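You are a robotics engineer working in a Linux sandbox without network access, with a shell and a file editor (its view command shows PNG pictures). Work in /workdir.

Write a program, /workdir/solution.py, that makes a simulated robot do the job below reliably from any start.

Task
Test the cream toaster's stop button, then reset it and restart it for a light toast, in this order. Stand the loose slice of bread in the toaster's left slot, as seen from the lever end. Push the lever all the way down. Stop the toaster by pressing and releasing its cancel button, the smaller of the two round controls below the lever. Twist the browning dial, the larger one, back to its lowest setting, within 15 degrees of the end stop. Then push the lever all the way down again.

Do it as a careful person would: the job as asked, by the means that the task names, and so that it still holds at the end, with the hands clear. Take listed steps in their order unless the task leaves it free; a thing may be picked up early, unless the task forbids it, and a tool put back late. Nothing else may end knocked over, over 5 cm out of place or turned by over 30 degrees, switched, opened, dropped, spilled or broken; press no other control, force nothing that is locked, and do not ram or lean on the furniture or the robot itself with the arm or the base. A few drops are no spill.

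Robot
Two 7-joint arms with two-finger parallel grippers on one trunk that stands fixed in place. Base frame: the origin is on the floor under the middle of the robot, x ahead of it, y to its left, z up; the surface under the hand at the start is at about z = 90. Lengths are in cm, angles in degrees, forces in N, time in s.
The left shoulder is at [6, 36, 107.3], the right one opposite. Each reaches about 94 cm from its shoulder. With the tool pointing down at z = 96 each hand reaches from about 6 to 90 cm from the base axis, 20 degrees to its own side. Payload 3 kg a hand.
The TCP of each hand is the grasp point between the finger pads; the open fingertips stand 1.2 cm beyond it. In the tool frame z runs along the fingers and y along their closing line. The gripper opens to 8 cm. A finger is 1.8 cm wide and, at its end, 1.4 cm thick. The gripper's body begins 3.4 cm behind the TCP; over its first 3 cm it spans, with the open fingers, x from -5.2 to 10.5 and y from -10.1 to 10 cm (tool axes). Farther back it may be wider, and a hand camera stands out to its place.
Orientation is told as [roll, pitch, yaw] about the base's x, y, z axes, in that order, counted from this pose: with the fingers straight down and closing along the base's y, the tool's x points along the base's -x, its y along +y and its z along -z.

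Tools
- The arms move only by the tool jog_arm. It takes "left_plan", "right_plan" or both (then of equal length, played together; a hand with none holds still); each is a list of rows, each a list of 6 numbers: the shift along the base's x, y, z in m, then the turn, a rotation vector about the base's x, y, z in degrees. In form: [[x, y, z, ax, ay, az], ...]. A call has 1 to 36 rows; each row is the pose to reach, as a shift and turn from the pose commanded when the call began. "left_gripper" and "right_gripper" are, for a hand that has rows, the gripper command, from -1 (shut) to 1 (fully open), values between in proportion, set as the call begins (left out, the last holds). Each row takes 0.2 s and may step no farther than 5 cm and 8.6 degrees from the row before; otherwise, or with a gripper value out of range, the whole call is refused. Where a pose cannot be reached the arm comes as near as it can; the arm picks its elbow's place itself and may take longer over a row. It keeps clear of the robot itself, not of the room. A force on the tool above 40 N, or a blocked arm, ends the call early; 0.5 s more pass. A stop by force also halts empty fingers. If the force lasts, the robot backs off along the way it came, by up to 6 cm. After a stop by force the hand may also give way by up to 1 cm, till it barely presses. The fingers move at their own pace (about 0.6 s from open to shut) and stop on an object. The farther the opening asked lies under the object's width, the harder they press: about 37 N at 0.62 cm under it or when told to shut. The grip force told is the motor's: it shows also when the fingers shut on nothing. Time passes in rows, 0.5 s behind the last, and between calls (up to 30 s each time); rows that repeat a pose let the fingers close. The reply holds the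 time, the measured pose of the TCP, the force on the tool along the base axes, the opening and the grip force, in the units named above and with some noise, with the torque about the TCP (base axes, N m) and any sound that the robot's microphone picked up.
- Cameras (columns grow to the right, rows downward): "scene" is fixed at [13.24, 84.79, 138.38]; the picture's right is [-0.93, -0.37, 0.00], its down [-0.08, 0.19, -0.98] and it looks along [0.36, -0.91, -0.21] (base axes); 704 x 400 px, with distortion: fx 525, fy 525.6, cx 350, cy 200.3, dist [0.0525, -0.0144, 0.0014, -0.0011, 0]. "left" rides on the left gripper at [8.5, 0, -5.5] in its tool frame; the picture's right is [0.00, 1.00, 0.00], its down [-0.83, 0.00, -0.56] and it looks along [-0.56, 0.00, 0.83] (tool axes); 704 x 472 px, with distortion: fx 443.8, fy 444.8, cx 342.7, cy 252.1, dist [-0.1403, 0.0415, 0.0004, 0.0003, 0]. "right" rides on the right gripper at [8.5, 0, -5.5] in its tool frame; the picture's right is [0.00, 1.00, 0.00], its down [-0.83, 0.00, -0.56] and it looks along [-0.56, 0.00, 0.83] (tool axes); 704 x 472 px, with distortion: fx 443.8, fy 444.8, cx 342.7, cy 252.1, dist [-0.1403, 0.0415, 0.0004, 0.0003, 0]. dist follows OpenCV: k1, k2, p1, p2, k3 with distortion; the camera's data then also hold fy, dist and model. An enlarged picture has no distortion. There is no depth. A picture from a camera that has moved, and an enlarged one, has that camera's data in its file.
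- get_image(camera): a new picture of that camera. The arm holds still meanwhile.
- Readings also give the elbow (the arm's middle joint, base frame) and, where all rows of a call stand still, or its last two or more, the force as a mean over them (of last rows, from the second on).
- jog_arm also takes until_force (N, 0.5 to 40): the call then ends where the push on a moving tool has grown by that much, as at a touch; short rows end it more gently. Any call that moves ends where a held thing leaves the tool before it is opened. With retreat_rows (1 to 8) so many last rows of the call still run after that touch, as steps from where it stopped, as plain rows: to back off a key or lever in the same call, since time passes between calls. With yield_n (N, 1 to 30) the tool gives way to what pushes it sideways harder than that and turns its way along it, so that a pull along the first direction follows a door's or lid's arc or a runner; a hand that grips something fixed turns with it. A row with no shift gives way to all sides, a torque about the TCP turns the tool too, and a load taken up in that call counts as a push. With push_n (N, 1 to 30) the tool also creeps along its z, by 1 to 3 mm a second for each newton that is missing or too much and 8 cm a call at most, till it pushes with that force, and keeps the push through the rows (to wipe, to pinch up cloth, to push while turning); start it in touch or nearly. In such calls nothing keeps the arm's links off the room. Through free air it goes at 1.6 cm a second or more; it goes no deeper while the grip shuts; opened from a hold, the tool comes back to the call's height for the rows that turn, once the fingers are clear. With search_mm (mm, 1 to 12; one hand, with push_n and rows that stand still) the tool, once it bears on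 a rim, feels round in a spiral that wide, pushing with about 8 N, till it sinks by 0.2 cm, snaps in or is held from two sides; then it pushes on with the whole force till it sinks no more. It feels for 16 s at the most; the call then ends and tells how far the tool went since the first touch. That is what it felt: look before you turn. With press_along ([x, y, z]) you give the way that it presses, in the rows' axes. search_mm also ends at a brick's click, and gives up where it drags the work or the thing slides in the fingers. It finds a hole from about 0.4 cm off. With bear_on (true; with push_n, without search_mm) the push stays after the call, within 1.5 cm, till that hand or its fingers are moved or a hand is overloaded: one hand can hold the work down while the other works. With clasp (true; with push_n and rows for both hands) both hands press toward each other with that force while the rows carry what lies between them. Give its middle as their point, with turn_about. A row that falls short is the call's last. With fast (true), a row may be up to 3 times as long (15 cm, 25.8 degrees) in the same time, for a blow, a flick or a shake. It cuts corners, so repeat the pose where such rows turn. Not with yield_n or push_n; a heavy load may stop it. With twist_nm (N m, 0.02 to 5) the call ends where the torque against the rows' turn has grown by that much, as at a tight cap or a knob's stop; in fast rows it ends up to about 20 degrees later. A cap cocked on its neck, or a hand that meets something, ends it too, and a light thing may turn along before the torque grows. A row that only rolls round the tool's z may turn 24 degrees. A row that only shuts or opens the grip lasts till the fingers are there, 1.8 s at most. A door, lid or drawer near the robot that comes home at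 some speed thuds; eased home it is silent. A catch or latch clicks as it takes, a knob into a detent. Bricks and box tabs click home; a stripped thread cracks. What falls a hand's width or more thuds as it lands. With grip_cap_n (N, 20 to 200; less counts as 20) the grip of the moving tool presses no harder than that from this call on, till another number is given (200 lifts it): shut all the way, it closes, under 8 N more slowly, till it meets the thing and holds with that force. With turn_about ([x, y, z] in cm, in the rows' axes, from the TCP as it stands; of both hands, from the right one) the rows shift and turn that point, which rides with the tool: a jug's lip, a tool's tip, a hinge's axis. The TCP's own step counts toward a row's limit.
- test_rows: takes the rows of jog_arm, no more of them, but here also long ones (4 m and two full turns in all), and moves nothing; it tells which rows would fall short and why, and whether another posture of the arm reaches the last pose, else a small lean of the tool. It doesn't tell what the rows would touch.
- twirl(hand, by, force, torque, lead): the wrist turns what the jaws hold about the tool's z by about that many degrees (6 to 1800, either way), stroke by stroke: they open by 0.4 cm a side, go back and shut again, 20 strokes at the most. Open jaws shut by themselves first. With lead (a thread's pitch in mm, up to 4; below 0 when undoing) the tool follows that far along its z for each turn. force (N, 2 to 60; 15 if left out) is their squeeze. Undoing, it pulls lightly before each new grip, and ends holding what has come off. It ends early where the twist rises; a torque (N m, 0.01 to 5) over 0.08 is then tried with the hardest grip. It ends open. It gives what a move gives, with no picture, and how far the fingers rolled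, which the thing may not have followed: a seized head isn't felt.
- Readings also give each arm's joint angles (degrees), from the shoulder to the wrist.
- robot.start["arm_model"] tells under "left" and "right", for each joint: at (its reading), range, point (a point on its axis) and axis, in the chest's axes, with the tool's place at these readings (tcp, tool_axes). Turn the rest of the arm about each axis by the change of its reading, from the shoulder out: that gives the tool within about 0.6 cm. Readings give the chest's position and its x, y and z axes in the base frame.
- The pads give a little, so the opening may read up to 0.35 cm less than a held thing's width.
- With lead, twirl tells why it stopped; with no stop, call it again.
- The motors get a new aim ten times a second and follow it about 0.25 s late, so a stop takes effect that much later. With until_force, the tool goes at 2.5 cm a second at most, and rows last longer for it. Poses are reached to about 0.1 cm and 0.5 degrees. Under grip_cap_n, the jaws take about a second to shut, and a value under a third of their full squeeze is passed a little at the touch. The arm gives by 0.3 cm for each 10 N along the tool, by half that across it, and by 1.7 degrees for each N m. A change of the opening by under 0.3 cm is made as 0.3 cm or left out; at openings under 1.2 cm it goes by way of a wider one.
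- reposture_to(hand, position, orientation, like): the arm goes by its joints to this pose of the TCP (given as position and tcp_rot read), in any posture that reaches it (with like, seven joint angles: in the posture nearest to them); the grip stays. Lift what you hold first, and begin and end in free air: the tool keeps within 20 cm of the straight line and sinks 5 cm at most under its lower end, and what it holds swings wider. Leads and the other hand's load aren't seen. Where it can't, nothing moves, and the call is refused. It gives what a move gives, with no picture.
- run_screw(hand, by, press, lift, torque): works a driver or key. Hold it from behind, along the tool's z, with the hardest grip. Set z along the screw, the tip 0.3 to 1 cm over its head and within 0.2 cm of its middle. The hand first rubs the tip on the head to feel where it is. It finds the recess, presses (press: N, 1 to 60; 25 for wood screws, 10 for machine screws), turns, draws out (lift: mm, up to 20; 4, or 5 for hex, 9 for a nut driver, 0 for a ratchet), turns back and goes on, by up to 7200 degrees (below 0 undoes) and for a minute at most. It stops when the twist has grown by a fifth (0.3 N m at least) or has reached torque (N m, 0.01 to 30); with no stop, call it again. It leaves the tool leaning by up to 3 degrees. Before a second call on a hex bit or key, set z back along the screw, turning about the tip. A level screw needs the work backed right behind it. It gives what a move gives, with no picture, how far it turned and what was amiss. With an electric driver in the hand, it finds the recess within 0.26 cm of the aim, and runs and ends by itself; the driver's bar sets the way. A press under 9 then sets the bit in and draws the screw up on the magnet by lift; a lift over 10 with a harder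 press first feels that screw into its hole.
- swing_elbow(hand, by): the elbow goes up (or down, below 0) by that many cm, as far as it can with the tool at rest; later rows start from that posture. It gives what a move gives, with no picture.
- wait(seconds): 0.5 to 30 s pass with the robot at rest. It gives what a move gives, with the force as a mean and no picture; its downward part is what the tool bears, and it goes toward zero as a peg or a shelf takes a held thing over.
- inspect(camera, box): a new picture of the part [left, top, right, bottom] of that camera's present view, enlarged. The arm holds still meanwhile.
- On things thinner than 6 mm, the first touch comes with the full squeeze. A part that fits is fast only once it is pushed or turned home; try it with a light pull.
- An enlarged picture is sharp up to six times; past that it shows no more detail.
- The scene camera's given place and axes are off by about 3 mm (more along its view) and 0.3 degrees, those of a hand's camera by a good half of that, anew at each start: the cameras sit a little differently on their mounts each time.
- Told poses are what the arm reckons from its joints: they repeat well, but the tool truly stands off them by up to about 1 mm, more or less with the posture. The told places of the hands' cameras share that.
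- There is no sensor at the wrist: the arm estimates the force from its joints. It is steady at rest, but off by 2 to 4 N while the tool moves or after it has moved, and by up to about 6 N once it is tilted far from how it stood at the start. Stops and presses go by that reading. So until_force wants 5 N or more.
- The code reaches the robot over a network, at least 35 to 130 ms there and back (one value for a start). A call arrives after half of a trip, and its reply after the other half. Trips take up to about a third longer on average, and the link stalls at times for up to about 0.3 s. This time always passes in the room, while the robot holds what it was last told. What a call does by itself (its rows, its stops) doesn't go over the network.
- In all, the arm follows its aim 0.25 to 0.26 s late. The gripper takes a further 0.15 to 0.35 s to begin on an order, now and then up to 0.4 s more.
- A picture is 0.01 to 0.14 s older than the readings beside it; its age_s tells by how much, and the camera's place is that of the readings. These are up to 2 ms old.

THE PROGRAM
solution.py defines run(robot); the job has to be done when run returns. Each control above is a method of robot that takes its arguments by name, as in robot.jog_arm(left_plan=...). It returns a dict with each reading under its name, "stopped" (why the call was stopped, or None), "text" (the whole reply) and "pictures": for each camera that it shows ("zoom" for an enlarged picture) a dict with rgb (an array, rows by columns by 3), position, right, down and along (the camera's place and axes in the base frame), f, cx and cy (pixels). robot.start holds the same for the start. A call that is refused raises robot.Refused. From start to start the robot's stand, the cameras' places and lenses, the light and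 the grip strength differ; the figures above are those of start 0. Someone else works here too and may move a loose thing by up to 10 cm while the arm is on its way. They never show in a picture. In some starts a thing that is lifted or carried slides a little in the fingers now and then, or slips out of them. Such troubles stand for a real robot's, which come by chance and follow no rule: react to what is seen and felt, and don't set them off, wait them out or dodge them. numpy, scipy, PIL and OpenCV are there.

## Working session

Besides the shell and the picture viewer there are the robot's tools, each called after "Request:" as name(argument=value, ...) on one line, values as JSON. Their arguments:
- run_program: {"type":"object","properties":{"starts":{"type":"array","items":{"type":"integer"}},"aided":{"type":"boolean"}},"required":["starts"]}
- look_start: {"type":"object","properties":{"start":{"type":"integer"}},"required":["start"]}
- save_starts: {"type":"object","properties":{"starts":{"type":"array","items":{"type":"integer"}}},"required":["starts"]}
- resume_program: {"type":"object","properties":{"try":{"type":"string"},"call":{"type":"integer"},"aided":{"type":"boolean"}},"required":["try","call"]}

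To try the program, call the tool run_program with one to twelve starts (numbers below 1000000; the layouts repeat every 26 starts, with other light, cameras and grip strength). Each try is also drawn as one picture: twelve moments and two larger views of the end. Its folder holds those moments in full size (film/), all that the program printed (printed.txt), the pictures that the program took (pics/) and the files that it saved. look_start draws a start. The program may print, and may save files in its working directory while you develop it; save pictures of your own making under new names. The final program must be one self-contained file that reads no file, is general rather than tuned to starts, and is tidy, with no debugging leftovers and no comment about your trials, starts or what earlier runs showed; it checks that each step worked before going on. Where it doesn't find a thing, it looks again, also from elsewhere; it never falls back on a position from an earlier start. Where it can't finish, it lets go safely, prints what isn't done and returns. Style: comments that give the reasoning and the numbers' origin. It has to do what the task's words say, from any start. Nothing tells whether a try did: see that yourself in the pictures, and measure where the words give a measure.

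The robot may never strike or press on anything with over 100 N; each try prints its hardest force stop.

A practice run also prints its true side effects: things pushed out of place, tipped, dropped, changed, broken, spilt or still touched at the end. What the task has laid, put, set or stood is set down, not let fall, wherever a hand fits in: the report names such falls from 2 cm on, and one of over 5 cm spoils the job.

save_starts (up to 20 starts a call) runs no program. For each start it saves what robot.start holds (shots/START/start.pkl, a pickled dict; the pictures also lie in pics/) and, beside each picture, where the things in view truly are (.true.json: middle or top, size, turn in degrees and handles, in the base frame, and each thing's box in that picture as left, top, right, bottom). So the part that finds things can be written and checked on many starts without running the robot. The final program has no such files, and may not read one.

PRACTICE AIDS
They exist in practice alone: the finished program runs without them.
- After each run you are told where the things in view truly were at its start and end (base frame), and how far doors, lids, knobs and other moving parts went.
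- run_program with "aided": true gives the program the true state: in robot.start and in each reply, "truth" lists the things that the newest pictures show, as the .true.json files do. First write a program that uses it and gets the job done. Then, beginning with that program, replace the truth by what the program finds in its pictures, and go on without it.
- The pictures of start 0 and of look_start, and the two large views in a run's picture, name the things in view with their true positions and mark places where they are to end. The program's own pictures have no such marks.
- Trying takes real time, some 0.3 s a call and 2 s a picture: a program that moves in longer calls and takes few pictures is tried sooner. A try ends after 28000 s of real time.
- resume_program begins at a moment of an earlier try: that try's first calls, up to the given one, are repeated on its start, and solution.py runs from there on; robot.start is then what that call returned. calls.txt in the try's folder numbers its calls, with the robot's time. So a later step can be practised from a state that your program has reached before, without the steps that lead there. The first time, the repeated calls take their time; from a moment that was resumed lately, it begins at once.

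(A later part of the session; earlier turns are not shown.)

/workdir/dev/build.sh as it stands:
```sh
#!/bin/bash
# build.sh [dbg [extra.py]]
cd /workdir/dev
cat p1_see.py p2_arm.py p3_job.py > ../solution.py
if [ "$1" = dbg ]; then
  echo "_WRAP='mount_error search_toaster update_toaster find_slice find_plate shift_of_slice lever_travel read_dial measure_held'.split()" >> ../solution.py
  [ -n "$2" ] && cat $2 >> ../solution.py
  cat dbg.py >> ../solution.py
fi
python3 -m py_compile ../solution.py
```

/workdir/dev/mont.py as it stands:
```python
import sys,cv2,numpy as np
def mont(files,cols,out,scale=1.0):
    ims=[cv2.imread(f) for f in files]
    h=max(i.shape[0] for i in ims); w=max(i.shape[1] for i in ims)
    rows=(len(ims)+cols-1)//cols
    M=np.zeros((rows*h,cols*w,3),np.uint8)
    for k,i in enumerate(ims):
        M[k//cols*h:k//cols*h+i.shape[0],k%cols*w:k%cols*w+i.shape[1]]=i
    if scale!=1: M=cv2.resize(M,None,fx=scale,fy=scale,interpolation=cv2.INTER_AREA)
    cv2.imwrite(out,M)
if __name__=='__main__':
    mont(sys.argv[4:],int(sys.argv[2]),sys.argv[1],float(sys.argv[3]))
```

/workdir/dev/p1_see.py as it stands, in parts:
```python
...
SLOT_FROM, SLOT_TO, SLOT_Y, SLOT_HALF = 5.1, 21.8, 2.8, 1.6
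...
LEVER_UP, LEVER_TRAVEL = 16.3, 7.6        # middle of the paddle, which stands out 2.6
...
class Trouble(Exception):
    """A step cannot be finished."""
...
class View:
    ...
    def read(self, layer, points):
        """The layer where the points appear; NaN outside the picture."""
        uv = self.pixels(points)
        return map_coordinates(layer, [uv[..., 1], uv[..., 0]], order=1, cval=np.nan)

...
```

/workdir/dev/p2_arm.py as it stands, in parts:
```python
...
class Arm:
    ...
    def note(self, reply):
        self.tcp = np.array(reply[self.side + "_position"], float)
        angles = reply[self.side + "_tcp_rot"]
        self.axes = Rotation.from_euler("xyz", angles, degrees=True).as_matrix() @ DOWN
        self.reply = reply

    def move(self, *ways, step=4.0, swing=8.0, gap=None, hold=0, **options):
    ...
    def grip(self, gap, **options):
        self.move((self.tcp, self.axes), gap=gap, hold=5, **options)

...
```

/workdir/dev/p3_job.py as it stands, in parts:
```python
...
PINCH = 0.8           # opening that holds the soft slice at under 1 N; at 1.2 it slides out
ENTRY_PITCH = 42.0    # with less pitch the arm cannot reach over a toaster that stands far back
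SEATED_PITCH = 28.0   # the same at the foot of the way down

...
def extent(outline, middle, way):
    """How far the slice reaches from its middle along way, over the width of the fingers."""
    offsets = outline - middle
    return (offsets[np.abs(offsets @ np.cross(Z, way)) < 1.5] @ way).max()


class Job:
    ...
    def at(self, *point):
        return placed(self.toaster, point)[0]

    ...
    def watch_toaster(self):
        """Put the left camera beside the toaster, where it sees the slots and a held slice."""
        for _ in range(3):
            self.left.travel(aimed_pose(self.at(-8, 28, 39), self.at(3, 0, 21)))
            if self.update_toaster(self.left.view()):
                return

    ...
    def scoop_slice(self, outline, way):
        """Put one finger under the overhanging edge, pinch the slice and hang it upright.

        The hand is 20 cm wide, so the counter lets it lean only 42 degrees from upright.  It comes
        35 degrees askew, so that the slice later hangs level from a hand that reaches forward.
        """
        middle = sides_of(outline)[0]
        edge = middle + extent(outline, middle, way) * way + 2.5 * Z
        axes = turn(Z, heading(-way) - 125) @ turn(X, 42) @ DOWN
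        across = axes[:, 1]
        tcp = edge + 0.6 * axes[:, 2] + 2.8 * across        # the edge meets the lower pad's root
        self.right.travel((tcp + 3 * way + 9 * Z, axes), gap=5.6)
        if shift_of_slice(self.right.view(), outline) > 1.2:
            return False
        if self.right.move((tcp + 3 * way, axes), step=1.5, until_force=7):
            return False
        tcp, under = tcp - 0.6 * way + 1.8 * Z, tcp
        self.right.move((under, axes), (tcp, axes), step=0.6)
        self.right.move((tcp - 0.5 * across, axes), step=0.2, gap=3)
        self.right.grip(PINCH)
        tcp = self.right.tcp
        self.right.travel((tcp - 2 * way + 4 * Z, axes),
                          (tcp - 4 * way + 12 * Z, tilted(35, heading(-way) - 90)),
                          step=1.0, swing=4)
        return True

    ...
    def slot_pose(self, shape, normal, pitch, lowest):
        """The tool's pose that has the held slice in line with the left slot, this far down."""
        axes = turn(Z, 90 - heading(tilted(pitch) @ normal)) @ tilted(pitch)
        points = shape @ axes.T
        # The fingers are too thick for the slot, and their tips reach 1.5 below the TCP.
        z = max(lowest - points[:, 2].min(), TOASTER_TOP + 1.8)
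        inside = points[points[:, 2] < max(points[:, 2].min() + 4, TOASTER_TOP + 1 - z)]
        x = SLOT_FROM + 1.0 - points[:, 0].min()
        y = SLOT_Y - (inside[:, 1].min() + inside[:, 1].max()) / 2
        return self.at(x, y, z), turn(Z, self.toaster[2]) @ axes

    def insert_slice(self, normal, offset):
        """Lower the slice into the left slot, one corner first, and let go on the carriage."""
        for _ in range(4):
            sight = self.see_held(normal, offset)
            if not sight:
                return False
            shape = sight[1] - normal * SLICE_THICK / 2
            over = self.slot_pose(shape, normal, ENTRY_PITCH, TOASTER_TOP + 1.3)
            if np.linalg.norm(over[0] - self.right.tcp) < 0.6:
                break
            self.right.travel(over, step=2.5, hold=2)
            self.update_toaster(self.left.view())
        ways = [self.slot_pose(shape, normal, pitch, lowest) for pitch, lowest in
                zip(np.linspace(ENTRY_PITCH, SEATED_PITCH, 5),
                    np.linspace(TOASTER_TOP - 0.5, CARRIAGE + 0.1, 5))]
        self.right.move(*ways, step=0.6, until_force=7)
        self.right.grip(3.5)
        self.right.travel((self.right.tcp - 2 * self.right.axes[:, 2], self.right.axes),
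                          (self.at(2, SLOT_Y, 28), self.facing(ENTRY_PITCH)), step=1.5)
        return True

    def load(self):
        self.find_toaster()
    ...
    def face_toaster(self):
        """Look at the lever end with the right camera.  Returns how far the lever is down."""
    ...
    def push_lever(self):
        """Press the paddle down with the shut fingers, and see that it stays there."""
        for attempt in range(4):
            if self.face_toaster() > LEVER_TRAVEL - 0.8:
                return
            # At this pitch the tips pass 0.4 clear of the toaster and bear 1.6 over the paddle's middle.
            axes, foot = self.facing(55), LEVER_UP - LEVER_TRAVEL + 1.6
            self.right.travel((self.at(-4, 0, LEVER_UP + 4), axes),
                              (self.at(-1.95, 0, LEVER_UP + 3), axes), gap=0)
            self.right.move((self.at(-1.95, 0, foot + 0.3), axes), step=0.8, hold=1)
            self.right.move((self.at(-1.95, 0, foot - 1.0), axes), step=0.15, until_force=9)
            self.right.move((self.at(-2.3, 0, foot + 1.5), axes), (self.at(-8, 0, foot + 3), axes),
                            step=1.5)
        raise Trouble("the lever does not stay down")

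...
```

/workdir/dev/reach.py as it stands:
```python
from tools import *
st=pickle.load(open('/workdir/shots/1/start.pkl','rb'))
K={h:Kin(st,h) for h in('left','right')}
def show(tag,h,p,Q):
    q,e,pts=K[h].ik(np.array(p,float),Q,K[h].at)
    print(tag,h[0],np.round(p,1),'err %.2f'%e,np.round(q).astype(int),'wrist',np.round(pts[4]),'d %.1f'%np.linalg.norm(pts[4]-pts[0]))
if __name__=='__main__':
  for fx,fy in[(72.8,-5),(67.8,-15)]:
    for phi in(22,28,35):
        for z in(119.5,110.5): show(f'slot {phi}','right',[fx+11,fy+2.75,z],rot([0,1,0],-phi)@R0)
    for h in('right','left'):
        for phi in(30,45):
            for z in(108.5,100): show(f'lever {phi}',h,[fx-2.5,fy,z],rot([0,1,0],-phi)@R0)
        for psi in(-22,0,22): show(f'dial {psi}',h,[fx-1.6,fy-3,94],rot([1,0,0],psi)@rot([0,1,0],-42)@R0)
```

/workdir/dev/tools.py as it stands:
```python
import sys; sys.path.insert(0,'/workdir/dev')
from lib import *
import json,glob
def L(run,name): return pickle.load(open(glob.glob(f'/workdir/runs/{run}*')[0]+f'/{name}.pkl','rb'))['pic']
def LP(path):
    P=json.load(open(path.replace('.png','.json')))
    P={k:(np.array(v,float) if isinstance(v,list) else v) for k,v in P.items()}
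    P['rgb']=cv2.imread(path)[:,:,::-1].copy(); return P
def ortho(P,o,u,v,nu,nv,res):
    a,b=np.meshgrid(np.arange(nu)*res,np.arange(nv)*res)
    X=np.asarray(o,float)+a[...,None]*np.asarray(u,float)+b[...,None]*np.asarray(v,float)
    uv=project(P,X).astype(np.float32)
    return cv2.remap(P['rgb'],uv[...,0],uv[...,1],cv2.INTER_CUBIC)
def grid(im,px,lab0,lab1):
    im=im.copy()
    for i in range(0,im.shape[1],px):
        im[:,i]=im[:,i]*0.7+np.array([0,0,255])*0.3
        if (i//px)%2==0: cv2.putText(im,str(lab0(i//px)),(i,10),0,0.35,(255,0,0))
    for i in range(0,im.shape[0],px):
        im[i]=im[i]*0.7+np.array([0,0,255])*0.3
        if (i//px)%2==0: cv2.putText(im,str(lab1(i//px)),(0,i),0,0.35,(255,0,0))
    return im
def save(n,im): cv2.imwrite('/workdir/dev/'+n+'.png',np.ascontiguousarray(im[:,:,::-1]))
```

```bash
cd /workdir; cut -c1-210 runs/013_start1/log.txt
```

```text
    mount_error [-0.15  0.    0.33]
    mount_error [ 0.17  0.19 -0.29]
    search_toaster ([72.8  -4.96  0.29], 0.58)
t=3.2 watch_toaster<find_toaster<load l p=[ 68.45  13.67 127.59] e=0.08 r=[0.2, -25.2, -68.6] F=[0.4, 1.2, -0.9] g=8.02/0.1 q=[18, 10, -4, 81, 22, 74, -58] 
  PIC 1 get_image left ([57.9, -30.0, 91.7], [[62.8, -34.6, 92.1], [61.8, -24.5, 92.0], [52.3, -26.2, 92.0], [53.0, -34.8, 92.0]], 92.9)
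    update_toaster True
    find_slice outline[[ 52.8 -34.8  92.5]..[ 63.4 -25.   92.5]]
t=5.1 look_down<survey<take_slice<load r p=[ 59.22 -29.87 109.85] e=0.06 r=[-0.1, 11.8, -0.2] F=[0.6, -0.2, 1.6] g=8.02/0.1 q=[3, 4, 3, 107, 1, 80, 6] 
  PIC 2 get_image right ([57.9, -30.0, 91.7], [[62.8, -34.6, 92.1], [61.8, -24.5, 92.0], [52.3, -26.2, 92.0], [53.0, -34.8, 92.0]], 92.9)
    find_slice outline[[ 52.8 -34.8  92.5]..[ 63.6 -25.   92.5]]
    find_plate ([ 58.05 -30.07  90.  ], 0.97)
    find_slice outline[[ 52.7  -34.7   92.64]..[ 63.4  -25.    92.64]]
t=8.8 push_slice<take_slice<load r p=[ 58.11 -23.95  98.42] e=0.07 r=[-0.1, -14.0, 90.3] F=[0.4, -0.2, 1.1] g=0.0/33.6 q=[3, 3, 7, 129, 18, 47, -93] 
  PIC 3 get_image right ([57.9, -30.0, 91.7], [[62.8, -34.6, 92.1], [61.8, -24.5, 92.0], [52.3, -26.2, 92.0], [53.0, -34.8, 92.0]], 92.9)
    shift_of_slice 0.56
t=11.4 push_slice<take_slice<load r p=[ 58.05 -23.89  93.5 ] e=0.06 r=[0.0, -14.0, 90.2] F=[0.0, 0.1, 1.5] g=0.0/32.8 q=[4, 8, 7, 131, 20, 40, -95] 
t=14.6 push_slice<take_slice<load r p=[ 58.05 -30.17  92.42] e=0.06 r=[-0.1, 0.2, 89.6] F=[1.3, 0.5, 0.2] g=0.0/32.9 q=[5, 8, 2, 132, -1, 40, -83] 
t=15.7 push_slice<take_slice<load r p=[ 58.01 -29.37  94.41] e=0.11 r=[-0.1, 0.2, 89.7] F=[0.2, 0.0, -0.2] g=0.0/33.3 q=[5, 6, 2, 131, -1, 42, -82] 
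t=19.3 look_down<survey<take_slice<load r p=[ 59.22 -35.87 109.84] e=0.10 r=[0.1, 12.1, -0.1] F=[-0.7, 1.0, 1.1] g=7.98/0.0 q=[1, 4, -1, 108, 0, 81, 0] 
  PIC 4 get_image right ([57.3, -35.6, 92.6], [[62.4, -31.2, 91.6], [52.3, -31.0, 92.3], [52.0, -39.9, 93.3], [61.7, -40.8, 93.4]], 94.3)
    find_slice outline[[ 51.6 -41.   92.5]..[ 63.4 -31.   92.5]]
    find_plate ([ 58.03 -30.    90.  ], 0.69)
    find_slice outline[[ 51.61 -40.88  93.42]..[ 62.91 -31.08  93.42]]
t=22.1 scoop_slice<take_slice<load r p=[ 58.35 -41.48 102.85] e=0.10 r=[42.3, 0.1, -42.0] F=[0.2, -0.5, 2.8] g=5.59/0.1 q=[-4, -6, -9, 138, 60, 42, -16] 
  PIC 5 get_image right ([57.3, -35.6, 92.6], [[62.4, -31.2, 91.6], [52.3, -31.0, 92.3], [52.0, -39.9, 93.3], [61.7, -40.8, 93.4]], 94.3)
    shift_of_slice 0.50
t=26.2 scoop_slice<take_slice<load r p=[ 58.31 -41.55  93.96] e=0.04 r=[41.7, 0.0, -41.8] F=[0.2, -1.7, 1.9] g=5.59/0.0 q=[-3, 5, -9, 138, 73, 38, -31] 
t=28.8 scoop_slice<take_slice<load r p=[ 58.75 -37.99  95.67] e=0.07 r=[42.1, -0.1, -41.8] F=[0.4, -1.9, 1.0] g=5.59/0.1 q=[0, 2, -7, 139, 74, 35, -27] 
t=29.9 scoop_slice<take_slice<load r p=[ 58.51 -38.21  95.46] e=0.07 r=[42.2, -0.1, -41.8] F=[0.3, -1.4, 0.4] g=2.96/0.3 q=[-1, 2, -7, 139, 74, 35, -28] 
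t=32.1 grip<scoop_slice<take_slice<load r p=[ 58.52 -38.21  95.46] e=0.01 r=[41.7, -0.1, -41.8] F=[0.6, -1.8, 1.0] g=0.76/1.8 q=[-1, 2, -7, 139, 73, 35, -27] 
t=36.7 scoop_slice<take_slice<load r p=[ 58.94 -34.19 107.43] e=0.08 r=[0.2, -35.2, -6.9] F=[0.4, -2.3, 0.1] g=0.76/2.0 q=[-17, -15, 19, 147, -4, 12, 14] 
t=38.3 load r p=[ 58.97 -34.23 118.06] e=0.08 r=[0.3, -35.1, -7.0] F=[1.7, -2.2, -0.3] g=0.76/0.9 q=[-13, -23, 15, 138, 1, 29, 9] 
t=41.8 measure_held<load r p=[ 67.69  -5.8  121.95] e=0.05 r=[-0.4, -42.2, 45.4] F=[0.9, -0.7, 0.3] g=0.76/1.6 q=[11, 3, 14, 107, 24, 31, -37] 
  PIC 6 inspect left ([68.0, -5.9, 117.4], [[71.6, -1.1, 115.6], [70.6, -0.6, 116.4], [64.3, -10.6, 120.1], [65.3, -11.2, 120.2]], 123.4)
    find_slice outline[[ 64.08  -8.42 112.05]..[ 71.09  -1.42 123.15]]
t=44.6 measure_held<load r p=[ 67.71  -5.76 121.97] e=0.05 r=[0.6, -41.8, 0.0] F=[0.8, -1.7, 0.7] g=0.76/1.6 q=[18, 4, 10, 105, -32, 37, 48] 
  PIC 7 inspect left ([67.8, -6.1, 117.5], [[73.7, -5.4, 115.6], [73.4, -4.3, 116.4], [61.8, -6.7, 120.2], [62.1, -7.8, 120.3]], 123.4)
    find_slice outline[[ 61.61  -5.12 112.18]..[ 74.1   -4.98 122.88]]
    measure_held ([ 0.13  0.98 -0.18], 0.17)
  PIC 8 inspect left ([67.8, -5.9, 117.4], [[73.7, -5.2, 116.4], [73.4, -4.1, 116.4], [61.8, -6.6, 120.2], [62.1, -7.7, 120.2]], 123.4)
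    find_slice outline[[ 61.45  -7.12 111.69]..[ 73.88  -4.02 122.87]]
t=47.3 insert_slice<load r p=[ 84.82  -1.69 120.54] e=0.38 r=[-0.2, -41.8, -12.2] F=[2.0, -2.7, 0.4] g=0.76/1.8 q=[27, 56, 5, 26, -33, 67, 46] 
  PIC 9 get_image left ([84.9, -1.6, 116.1], [[90.8, -1.0, 114.3], [78.9, -1.0, 118.8], [78.9, -2.2, 118.8], [90.7, -2.2, 115.9]], 122.0)
    update_toaster True
  PIC 10 inspect left ([84.9, -2.0, 116.1], [[90.8, -1.6, 115.0], [78.9, -1.1, 118.8], [78.9, -2.2, 118.8], [90.8, -2.7, 114.2]], 122.0)
    find_slice outline[[ 78.72  -1.66 110.45]..[ 91.02  -1.27 120.34]]
t=50.9 insert_slice<load r p=[ 84.95  -2.04 114.53] e=2.61 r=[-0.2, -34.0, -11.7] F=[0.8, -2.0, 0.4] g=0.76/1.1 q=[28, 57, -4, 29, -19, 67, 42] 
t=53.0 grip<insert_slice<load r p=[ 84.95  -2.03 114.53] e=0.01 r=[-0.2, -34.0, -11.7] F=[0.7, -2.0, 0.7] g=3.46/0.2 q=[28, 57, -4, 29, -19, 67, 42] 
t=55.3 insert_slice<load r p=[ 74.67  -2.11 117.99] e=0.04 r=[0.5, -42.2, -0.5] F=[1.1, -3.2, -0.1] g=3.46/0.0 q=[32, 20, -4, 90, -30, 36, 48] 
t=56.7 face_toaster<push_lever r p=[ 61.56  -4.91 115.07] e=0.09 r=[-0.4, -22.1, 0.2] F=[1.1, -1.6, 0.4] g=7.98/0.1 q=[31, 3, 1, 108, -15, 50, 40] 
  PIC 11 get_image right ([84.3, -1.7, 107.0], [[90.1, -2.6, 105.0], [89.8, -0.7, 109.0], [78.5, -0.5, 110.0], [79.0, -3.0, 103.2]], 112.6)
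    update_toaster True
    lever_travel 0.30
t=58.6 push_lever r p=[ 71.14  -5.07 109.31] e=0.17 r=[0.6, -54.9, -0.3] F=[1.3, -2.1, 0.8] g=0.0/31.4 q=[33, 16, -10, 108, -75, 18, 91] 
t=61.6 push_lever<_run_code r p=[ 70.87  -5.1  100.58] e=0.11 r=[0.1, -54.7, 0.1] F=[2.4, -3.1, -0.2] g=0.0/31.1 q=[35, 23, -13, 107, -92, 16, 111] 
t=63.8 push_lever<_run_code r p=[ 70.98  -5.06 100.23] e=0.93 r=[-0.2, -55.5, 0.3] F=[0.8, -3.6, 2.7] g=0.0/31.3 q=[36, 24, -13, 106, -95, 16, 113] stopped in row 9 (right hand): the force on the tool changed b
t=65.6 push_lever<_run_code r p=[ 64.87  -5.16 103.13] e=0.18 r=[-0.2, -54.8, 0.4] F=[0.0, -2.9, -0.2] g=0.0/31.5 q=[38, 13, -11, 118, -94, 20, 112] 
t=67.1 face_toaster<push_lever r p=[ 61.92  -5.19 115.08] e=0.06 r=[-0.1, -22.1, 0.4] F=[1.7, -0.6, 1.7] g=7.94/0.0 q=[32, 3, -1, 108, -15, 50, 38] 
  PIC 12 get_image right ([84.3, -1.8, 99.4], [[90.1, -2.5, 97.4], [89.9, -0.9, 100.6], [78.4, -0.8, 102.5], [78.9, -3.0, 95.6]], 105.0)
    update_toaster True
    lever_travel 7.50
t=69.2 cancel r p=[69.82  0.18 94.17] e=0.11 r=[0.4, -44.5, -0.3] F=[1.1, -1.2, 0.8] g=3.0/0.2 q=[40, 32, -14, 103, -67, 15, 92] 
t=72.4 cancel<_run_code r p=[71.06  0.16 94.09] e=0.72 r=[-0.1, -45.1, 0.1] F=[-0.9, -1.6, -0.5] g=3.0/0.0 q=[40, 33, -14, 101, -66, 15, 91] stopped in row 13 (right hand): the force on the tool changed by as m
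t=73.9 cancel<_run_code r p=[65.15  0.   95.05] e=0.13 r=[0.0, -45.2, 0.2] F=[1.2, -2.2, -0.4] g=3.0/0.0 q=[45, 25, -16, 112, -74, 16, 101] 
t=75.7 face_toaster<cancel r p=[ 61.87  -5.08 115.11] e=0.06 r=[0.1, -22.2, 0.4] F=[2.0, -0.6, -0.5] g=7.98/0.0 q=[30, 3, 1, 109, -15, 50, 39] 
  PIC 13 get_image right ([84.2, -1.9, 106.9], [[89.4, -3.6, 103.0], [89.6, -0.6, 109.6], [78.4, -0.5, 109.8], [78.9, -3.5, 103.2]], 112.4)
    update_toaster True
    lever_travel 0.30
t=77.7 reset_dial r p=[66.42 -8.08 93.98] e=0.06 r=[0.2, -41.7, -0.3] F=[1.7, -1.3, 1.0] g=4.18/0.0 q=[40, 23, -20, 117, -74, 9, 95] 
  PIC 14 get_image right ([84.2, -1.9, 106.9], [[89.4, -3.6, 103.0], [89.6, -0.6, 109.6], [78.4, -0.5, 109.8], [78.9, -3.5, 103.2]], 112.4)
    read_dial ([71.6  -8.04 93.78], 100)
t=78.9 reset_dial r p=[69.38 -8.16 94.04] e=0.07 r=[22.5, -39.8, -14.4] F=[2.0, -1.5, 0.6] g=4.18/0.0 q=[49, 34, -39, 110, -72, -17, 108] 
t=80.2 reset_dial<_run_code r p=[71.33 -8.08 94.01] e=0.04 r=[22.2, -39.9, -14.7] F=[0.6, -1.9, 0.5] g=4.18/0.1 q=[35, 33, -23, 107, -75, -11, 106] 
t=83.2 grip<reset_dial r p=[71.34 -8.09 94.01] e=0.01 r=[22.2, -40.0, -14.8] F=[0.6, -2.3, 0.5] g=2.36/16.9 q=[36, 33, -23, 107, -75, -11, 106] 
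t=85.3 reset_dial<_run_code r p=[71.38 -7.98 94.02] e=0.04 r=[-22.3, -39.4, 15.2] F=[-2.2, -2.3, 1.3] g=2.32/17.1 q=[38, 29, -14, 106, -65, 25, 75] 
t=87.4 grip<reset_dial r p=[71.38 -8.02 94.  ] e=0.04 r=[-22.3, -39.4, 15.3] F=[0.2, -2.8, 1.5] g=4.22/0.0 q=[38, 29, -14, 106, -65, 25, 75] 
t=89.2 reset_dial<_run_code r p=[71.04 -8.03 94.  ] e=0.09 r=[22.6, -39.9, -15.2] F=[0.7, -3.2, 1.3] g=4.22/0.1 q=[40, 33, -28, 108, -69, -12, 103] 
t=90.1 reset_dial<_run_code r p=[71.29 -8.12 93.93] e=0.09 r=[22.4, -40.0, -14.5] F=[1.0, -1.6, -0.4] g=4.22/0.0 q=[37, 33, -25, 108, -70, -12, 102] 
t=93.1 grip<reset_dial r p=[71.32 -8.09 93.96] e=0.05 r=[21.9, -39.8, -14.1] F=[1.1, -1.6, 0.2] g=2.36/16.8 q=[34, 32, -21, 108, -70, -10, 100] 
t=95.3 reset_dial<_run_code r p=[71.33 -7.99 94.  ] e=0.03 r=[-22.0, -39.7, 14.9] F=[0.8, -1.2, 0.4] g=2.36/16.4 q=[39, 29, -16, 106, -64, 24, 76]  heard: click
t=97.5 grip<reset_dial r p=[71.34 -7.99 94.  ] e=0.01 r=[-22.0, -39.7, 14.9] F=[2.3, -3.0, -0.5] g=4.14/0.0 q=[39, 29, -16, 106, -64, 24, 76] 
t=99.2 reset_dial<_run_code r p=[71.01 -8.09 94.  ] e=0.02 r=[22.4, -39.9, -14.6] F=[0.9, -1.9, 0.4] g=4.14/0.0 q=[39, 33, -27, 109, -67, -13, 100] 
t=99.9 reset_dial<_run_code r p=[71.34 -8.17 93.99] e=0.07 r=[22.2, -40.0, -14.5] F=[1.1, -2.2, 1.0] g=4.14/0.1 q=[37, 33, -25, 108, -67, -12, 99] 
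t=102.9 grip<reset_dial r p=[71.32 -8.15 94.02] e=0.04 r=[22.6, -39.6, -14.7] F=[0.9, -2.5, 1.0] g=2.36/17.9 q=[35, 32, -23, 109, -67, -11, 98] 
t=105.0 reset_dial<_run_code r p=[71.33 -8.   93.98] e=0.04 r=[-22.1, -40.1, 14.6] F=[1.7, -3.6, -0.4] g=2.36/18.7 q=[40, 30, -17, 107, -64, 24, 76]  heard: click
t=107.4 grip<reset_dial r p=[71.33 -7.99 94.  ] e=0.02 r=[-22.7, -39.9, 15.0] F=[1.8, -3.9, -1.0] g=4.26/0.0 q=[40, 30, -17, 106, -64, 25, 76] 
t=109.1 reset_dial<_run_code r p=[71.06 -8.21 93.93] e=0.14 r=[22.5, -39.6, -14.5] F=[1.2, -2.4, 0.2] g=4.26/0.0 q=[37, 32, -25, 110, -65, -12, 96] 
t=110.2 reset_dial r p=[66.36 -7.98 94.04] e=0.09 r=[0.2, -42.1, 0.2] F=[1.9, -2.4, 0.1] g=4.26/0.0 q=[53, 26, -34, 118, -66, 3, 91] 
  PIC 15 get_image right ([84.2, -1.9, 106.9], [[89.5, -3.7, 103.0], [89.6, -0.6, 109.6], [78.4, -0.5, 109.7], [78.9, -3.5, 103.2]], 112.4)
    read_dial ([71.6  -8.03 93.8 ], 0)
t=112.2 face_toaster<push_lever r p=[ 61.86  -5.09 115.03] e=0.07 r=[-0.1, -22.3, 0.5] F=[0.9, -1.0, -0.4] g=8.02/0.1 q=[39, 4, -8, 109, -14, 50, 38] 
  PIC 16 get_image right ([84.2, -1.9, 106.9], [[89.5, -3.7, 103.0], [89.6, -0.6, 109.6], [78.4, -0.5, 109.7], [78.9, -3.5, 103.2]], 112.4)
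    update_toaster True
    lever_travel 0.30
t=114.0 push_lever r p=[ 71.03  -5.16 109.25] e=0.09 r=[-0.1, -54.8, -0.2] F=[1.2, -2.7, 0.2] g=5.05/0.0 q=[41, 16, -18, 108, -72, 17, 90] 
t=117.0 push_lever<_run_code r p=[ 70.98  -5.03 100.84] e=0.25 r=[0.4, -55.0, -0.1] F=[1.2, -2.7, 4.7] g=3.34/16.7 q=[45, 25, -24, 106, -90, 12, 112] 
t=119.7 push_lever<_run_code r p=[70.98 -5.04 99.63] e=0.34 r=[0.3, -55.1, 0.2] F=[1.5, 0.4, 7.9] g=3.38/16.7 q=[45, 26, -24, 106, -93, 12, 115] 
t=121.5 push_lever<_run_code r p=[ 65.58  -5.53 103.15] e=0.77 r=[-0.4, -55.6, 0.3] F=[16.3, -3.0, 6.6] g=3.38/16.7 q=[48, 14, -23, 117, -94, 18, 114]  heard: pop
t=123.0 face_toaster<push_lever r p=[ 61.18  -4.83 114.68] e=0.87 r=[0.1, -21.5, 1.0] F=[1.3, -0.8, 0.1] g=7.94/0.1 q=[42, 3, -11, 110, -13, 50, 38] 
  PIC 17 get_image right ([85.1, -3.1, 106.9], [[90.6, -4.3, 109.5], [90.9, -1.7, 105.0], [79.7, -2.0, 103.9], [79.4, -4.5, 109.9]], 112.4)
    update_toaster False
t=124.9 push_lever r p=[ 69.44  -5.76 109.35] e=0.09 r=[0.3, -55.1, -0.1] F=[0.4, -3.4, 0.4] g=5.17/0.0 q=[43, 14, -20, 112, -76, 16, 93] 
t=126.3 push_lever<_run_code r p=[ 69.18  -5.65 107.34] e=6.74 r=[-0.3, -55.5, -0.1] F=[1.2, -2.1, 3.3] g=3.23/0.3 q=[44, 15, -21, 112, -81, 17, 99] stopped in row 5 (right hand): the force on the tool passed i
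t=130.3 push_lever<_run_code r p=[ 69.05  -5.61 105.49] e=6.20 r=[0.3, -55.8, -0.9] F=[-3.6, -3.6, 5.9] g=3.19/0.2 q=[44, 17, -21, 112, -86, 16, 105] stopped in row 17 (right hand): the force on the tool change
t=131.2 push_lever<_run_code r p=[ 69.04  -5.59 105.07] e=5.97 r=[0.5, -56.0, -1.0] F=[1.2, -2.9, 5.1] g=3.23/0.2 q=[44, 17, -22, 112, -87, 16, 107] stopped in row 3 (right hand): the force on the tool passed i
t=132.9 face_toaster<push_lever r p=[ 60.27  -5.77 114.94] e=0.13 r=[0.0, -21.8, 0.8] F=[0.9, -1.4, 1.3] g=8.02/0.0 q=[38, 1, -7, 112, -14, 49, 38] 
  PIC 18 get_image right ([85.2, -2.9, 106.9], [[90.6, -4.2, 109.6], [91.0, -1.7, 105.0], [79.8, -1.4, 103.2], [79.4, -4.4, 109.8]], 112.4)
    update_toaster False
t=134.8 push_lever r p=[ 67.75  -5.61 109.24] e=0.06 r=[-0.2, -55.0, 0.5] F=[1.7, -1.9, 0.6] g=5.21/0.1 q=[37, 11, -12, 114, -79, 19, 95] 
t=137.8 push_lever<_run_code r p=[ 67.77  -5.57 100.99] e=0.39 r=[0.5, -55.4, 0.1] F=[3.9, -2.2, 7.4] g=3.38/17.7 q=[38, 18, -14, 113, -98, 17, 117] 
t=140.7 push_lever<_run_code r p=[67.75 -5.61 99.3 ] e=0.02 r=[0.1, -55.1, 0.4] F=[3.4, -1.4, 7.8] g=3.38/18.0 q=[33, 20, -8, 112, -101, 19, 119] 
t=142.4 push_lever<_run_code r p=[ 61.82  -5.88 102.41] e=0.93 r=[-0.8, -54.2, 0.6] F=[6.5, -3.2, -4.3] g=3.38/18.5 q=[35, 9, -7, 124, -96, 22, 115] 
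t=144.2 face_toaster<push_lever r p=[ 58.44  -5.53 115.57] e=0.56 r=[0.2, -22.5, 0.3] F=[1.2, -1.1, 1.7] g=7.94/0.0 q=[35, -2, -2, 115, -16, 49, 41] 
  PIC 19 get_image right ([77.9, -3.7, 99.4], [[83.6, -4.5, 100.6], [83.8, -2.9, 97.4], [72.6, -2.3, 95.6], [72.1, -4.7, 102.4]], 105.0)
    search_toaster ([62.72 -6.11  0.29], 0.50)
    update_toaster False
t=146.8 push_lever r p=[ 60.81  -6.15 109.22] e=0.09 r=[-0.1, -54.9, 0.6] F=[1.5, -3.4, -0.7] g=4.75/0.0 q=[28, 1, 1, 126, -85, 23, 102] 
t=152.3 push_lever<_run_code r p=[ 60.74  -6.09 100.63] e=0.05 r=[0.6, -55.1, -0.3] F=[2.3, -2.6, 0.7] g=0.0/0.0 q=[104, 43, -84, 132, -47, -13, 92] 
t=154.4 push_lever<_run_code r p=[ 60.84  -6.12 100.25] e=0.95 r=[0.3, -55.4, -0.2] F=[1.4, -3.3, 3.6] g=0.0/0.0 q=[103, 44, -83, 132, -46, -13, 93] stopped in row 8 (right hand): the force on the tool changed 
t=156.1 push_lever<_run_code r p=[ 54.65  -6.1  103.13] e=0.19 r=[-0.4, -54.7, 1.0] F=[1.4, -1.9, -1.1] g=0.0/0.0 q=[123, 38, -97, 142, -48, -8, 90] 
```

View /workdir/runs/013_start1/film.png

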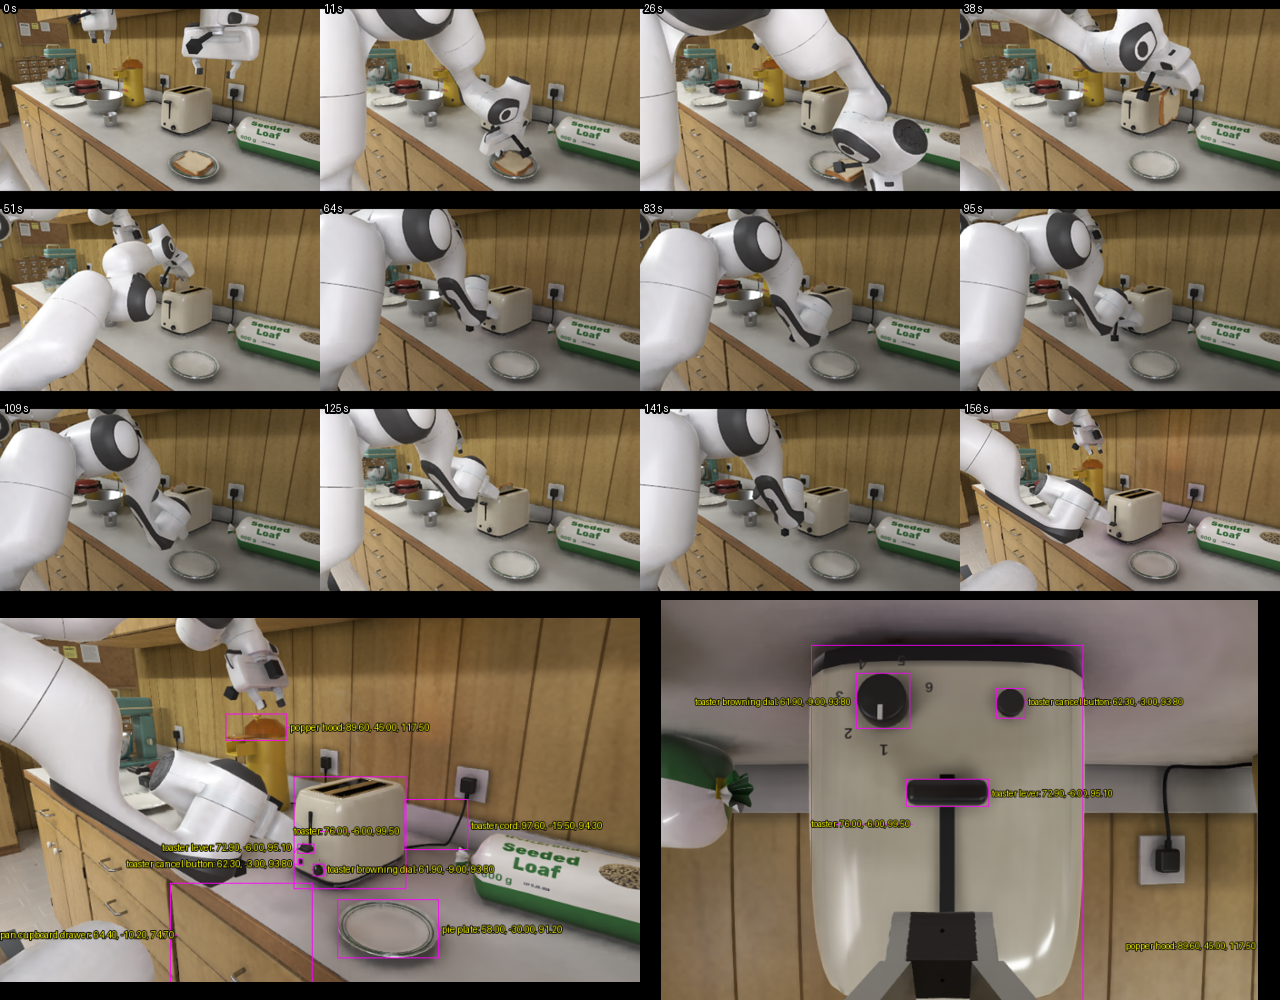

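```bash
cd /workdir/dev; ls ../runs/013*/pics | grep png | tr '\n' ' '; python3 mont.py m1.png 4 0.6 $(ls ../runs/013*/pics/*.png | grep -v /000_ | sed -n '3,12p;14p'); cat > t6.py <<'E'
from reach import *
for yaw in(-6,-14):
 for x in(10.5,11.5,12.5):
  for z in(121,111.5):
    for phi in range(20,60,2):
        q,e,pts=K['right'].ik(np.array([72.8+x,-1.8,z]),rot([0,0,1],yaw)@rot([0,1,0],-phi)@R0,K['right'].at,60)
        if e<.02 and np.linalg.norm(pts[4]-pts[0])<71.3: print(yaw,x,z,phi,np.round(q)); break
E
python3 t6.py; grep -n -A3 "^ *2[0-9] " ../runs/013*/calls.txt | cut -c1-200 | head -5
```

```text
000_left.png 000_right.png 000_scene.png 002_left.png 005_right.png 007_right.png 014_right.png 016_right.png 027_zoom.png 030_zoom.png 031_zoom.png 033_left.png 034_zoom.png 041_right.png 048_right.png 055_right.png 057_right.png 080_right.png 082_right.png 089_right.png 097_right.png 104_right.png -6 10.5 121 38 [ 24.  44.   7.  45. -29.  61.  41.]
-6 10.5 111.5 28 [ 24.  49.   6.  47. -22.  62.  39.]
-6 11.5 121 42 [ 24.  44.   6.  47. -31.  56.  43.]
-6 11.5 111.5 30 [ 24.  51.   5.  44. -23.  61.  39.]
-6 12.5 121 44 [ 25.  47.   5.  43. -32.  55.  43.]
-6 12.5 111.5 34 [ 24.  51.   4.  46. -25.  56.  41.]
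-14 10.5 121 42 [ 26.  45.   6.  44. -36.  62.  52.]
-14 10.5 111.5 30 [ 25.  50.   5.  44. -26.  64.  49.]
-14 11.5 121 46 [ 26.  45.   5.  45. -39.  58.  54.]
-14 11.5 111.5 34 [ 26.  50.   4.  45. -29.  60.  50.]
-14 12.5 121 50 [ 27.  46.   4.  45. -42.  55.  57.]
-14 12.5 111.5 38 [ 26.  51.   3.  46. -31.  57.  53.]
20:20 41.8 s jog_arm
21:21 41.9 s inspect
22:22 44.6 s jog_arm
23:23 44.7 s inspect
24:24 44.8 s inspect
```

View /workdir/dev/m1.png

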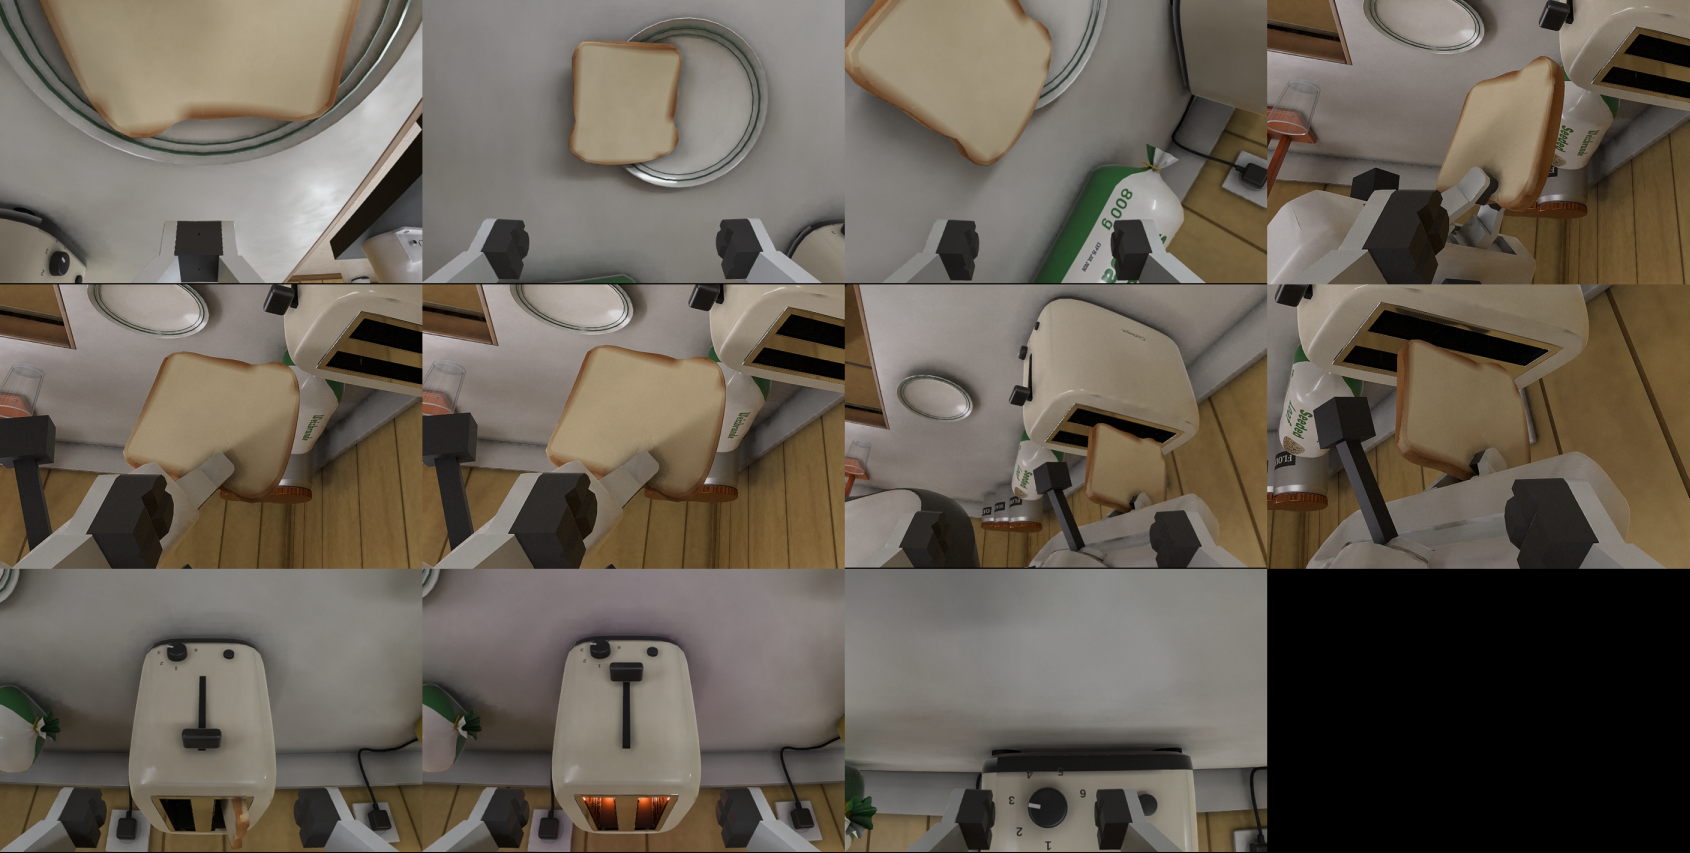

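```bash
cd /workdir/dev; ls -l --time-style=full-iso ../runs/013*/pics/*.png ../runs/013*/*.* | awk '{print $7,$9}' | sed 's/\.[0-9]* / /; s#../runs/013_start1/##' | tr '\n' ';'; python3 - <<'E'
s=open('p3_job.py').read()
s=s.replace("ENTRY_PITCH = 42.0 ","ENTRY_PITCH = 47.0 ").replace("SEATED_PITCH = 28.0","SEATED_PITCH = 35.0")
s=s.replace("self.at(3, 0, 21)))","self.at(3, 0, 27)))")
s=s.replace('''        edge = middle + extent(outline, middle, way) * way + 2.5 * Z
''','''        middle = middle - 1.3 * np.cross(Z, way)            # the askew fingers end up mid-edge
        edge = middle + extent(outline, middle, way) * way + 2.5 * Z
''')
s=s.replace("x = SLOT_FROM + 1.0 - points[:, 0].min()","x = SLOT_FROM + 1.0 + max(4.2, -inside[:, 0].min())")
s=s.replace('''                              (self.at(-1.95, 0, LEVER_UP + 3), axes), gap=0)
''','''                              (self.at(-1.95, 0, LEVER_UP + 3), axes), gap=0, grip_cap_n=200)
            if self.right.gap > 0.5:
                self.right.grip(0)
''')
s=s.replace('''        for attempt in range(4):
            if self.face_toaster() > LEVER_TRAVEL - 0.8:
                return
''','''        if self.lever is None:
            self.face_toaster()
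        for _ in range(3):
''')
s=s.replace('''                            step=1.5)
        raise Trouble("the lever does''','''                            step=1.5)
            if self.face_toaster() > LEVER_TRAVEL - 0.8:
                return
        raise Trouble("the lever does''')
s=s.replace("        if self.lever is None:\n            self.face_toaster()\n","        self.face_toaster()\n")
open('p3_job.py','w').write(s)
s=open('p2_arm.py').read()
s=s.replace('''        self.reply = reply
''','''        self.gap = reply[self.side + "_finger_gap"]
        self.reply = reply
''')
open('p2_arm.py','w').write(s)
E
./build.sh dbg
```

```text
00:00:00 calls.txt;00:00:00 film.png;23:26:41 log.txt;00:00:00 pics/000_left.png;00:00:00 pics/000_right.png;00:00:00 pics/000_scene.png;00:00:00 pics/002_left.png;00:00:00 pics/005_right.png;00:00:00 pics/007_right.png;00:00:00 pics/014_right.png;00:00:00 pics/016_right.png;00:00:00 pics/027_zoom.png;00:00:00 pics/030_zoom.png;00:00:00 pics/031_zoom.png;00:00:00 pics/033_left.png;00:00:00 pics/034_zoom.png;00:00:00 pics/041_right.png;00:00:00 pics/048_right.png;00:00:00 pics/055_right.png;00:00:00 pics/057_right.png;00:00:00 pics/080_right.png;00:00:00 pics/082_right.png;00:00:00 pics/089_right.png;00:00:00 pics/097_right.png;00:00:00 pics/104_right.png;23:26:41 printed.txt;23:09:03 solution.py;
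```

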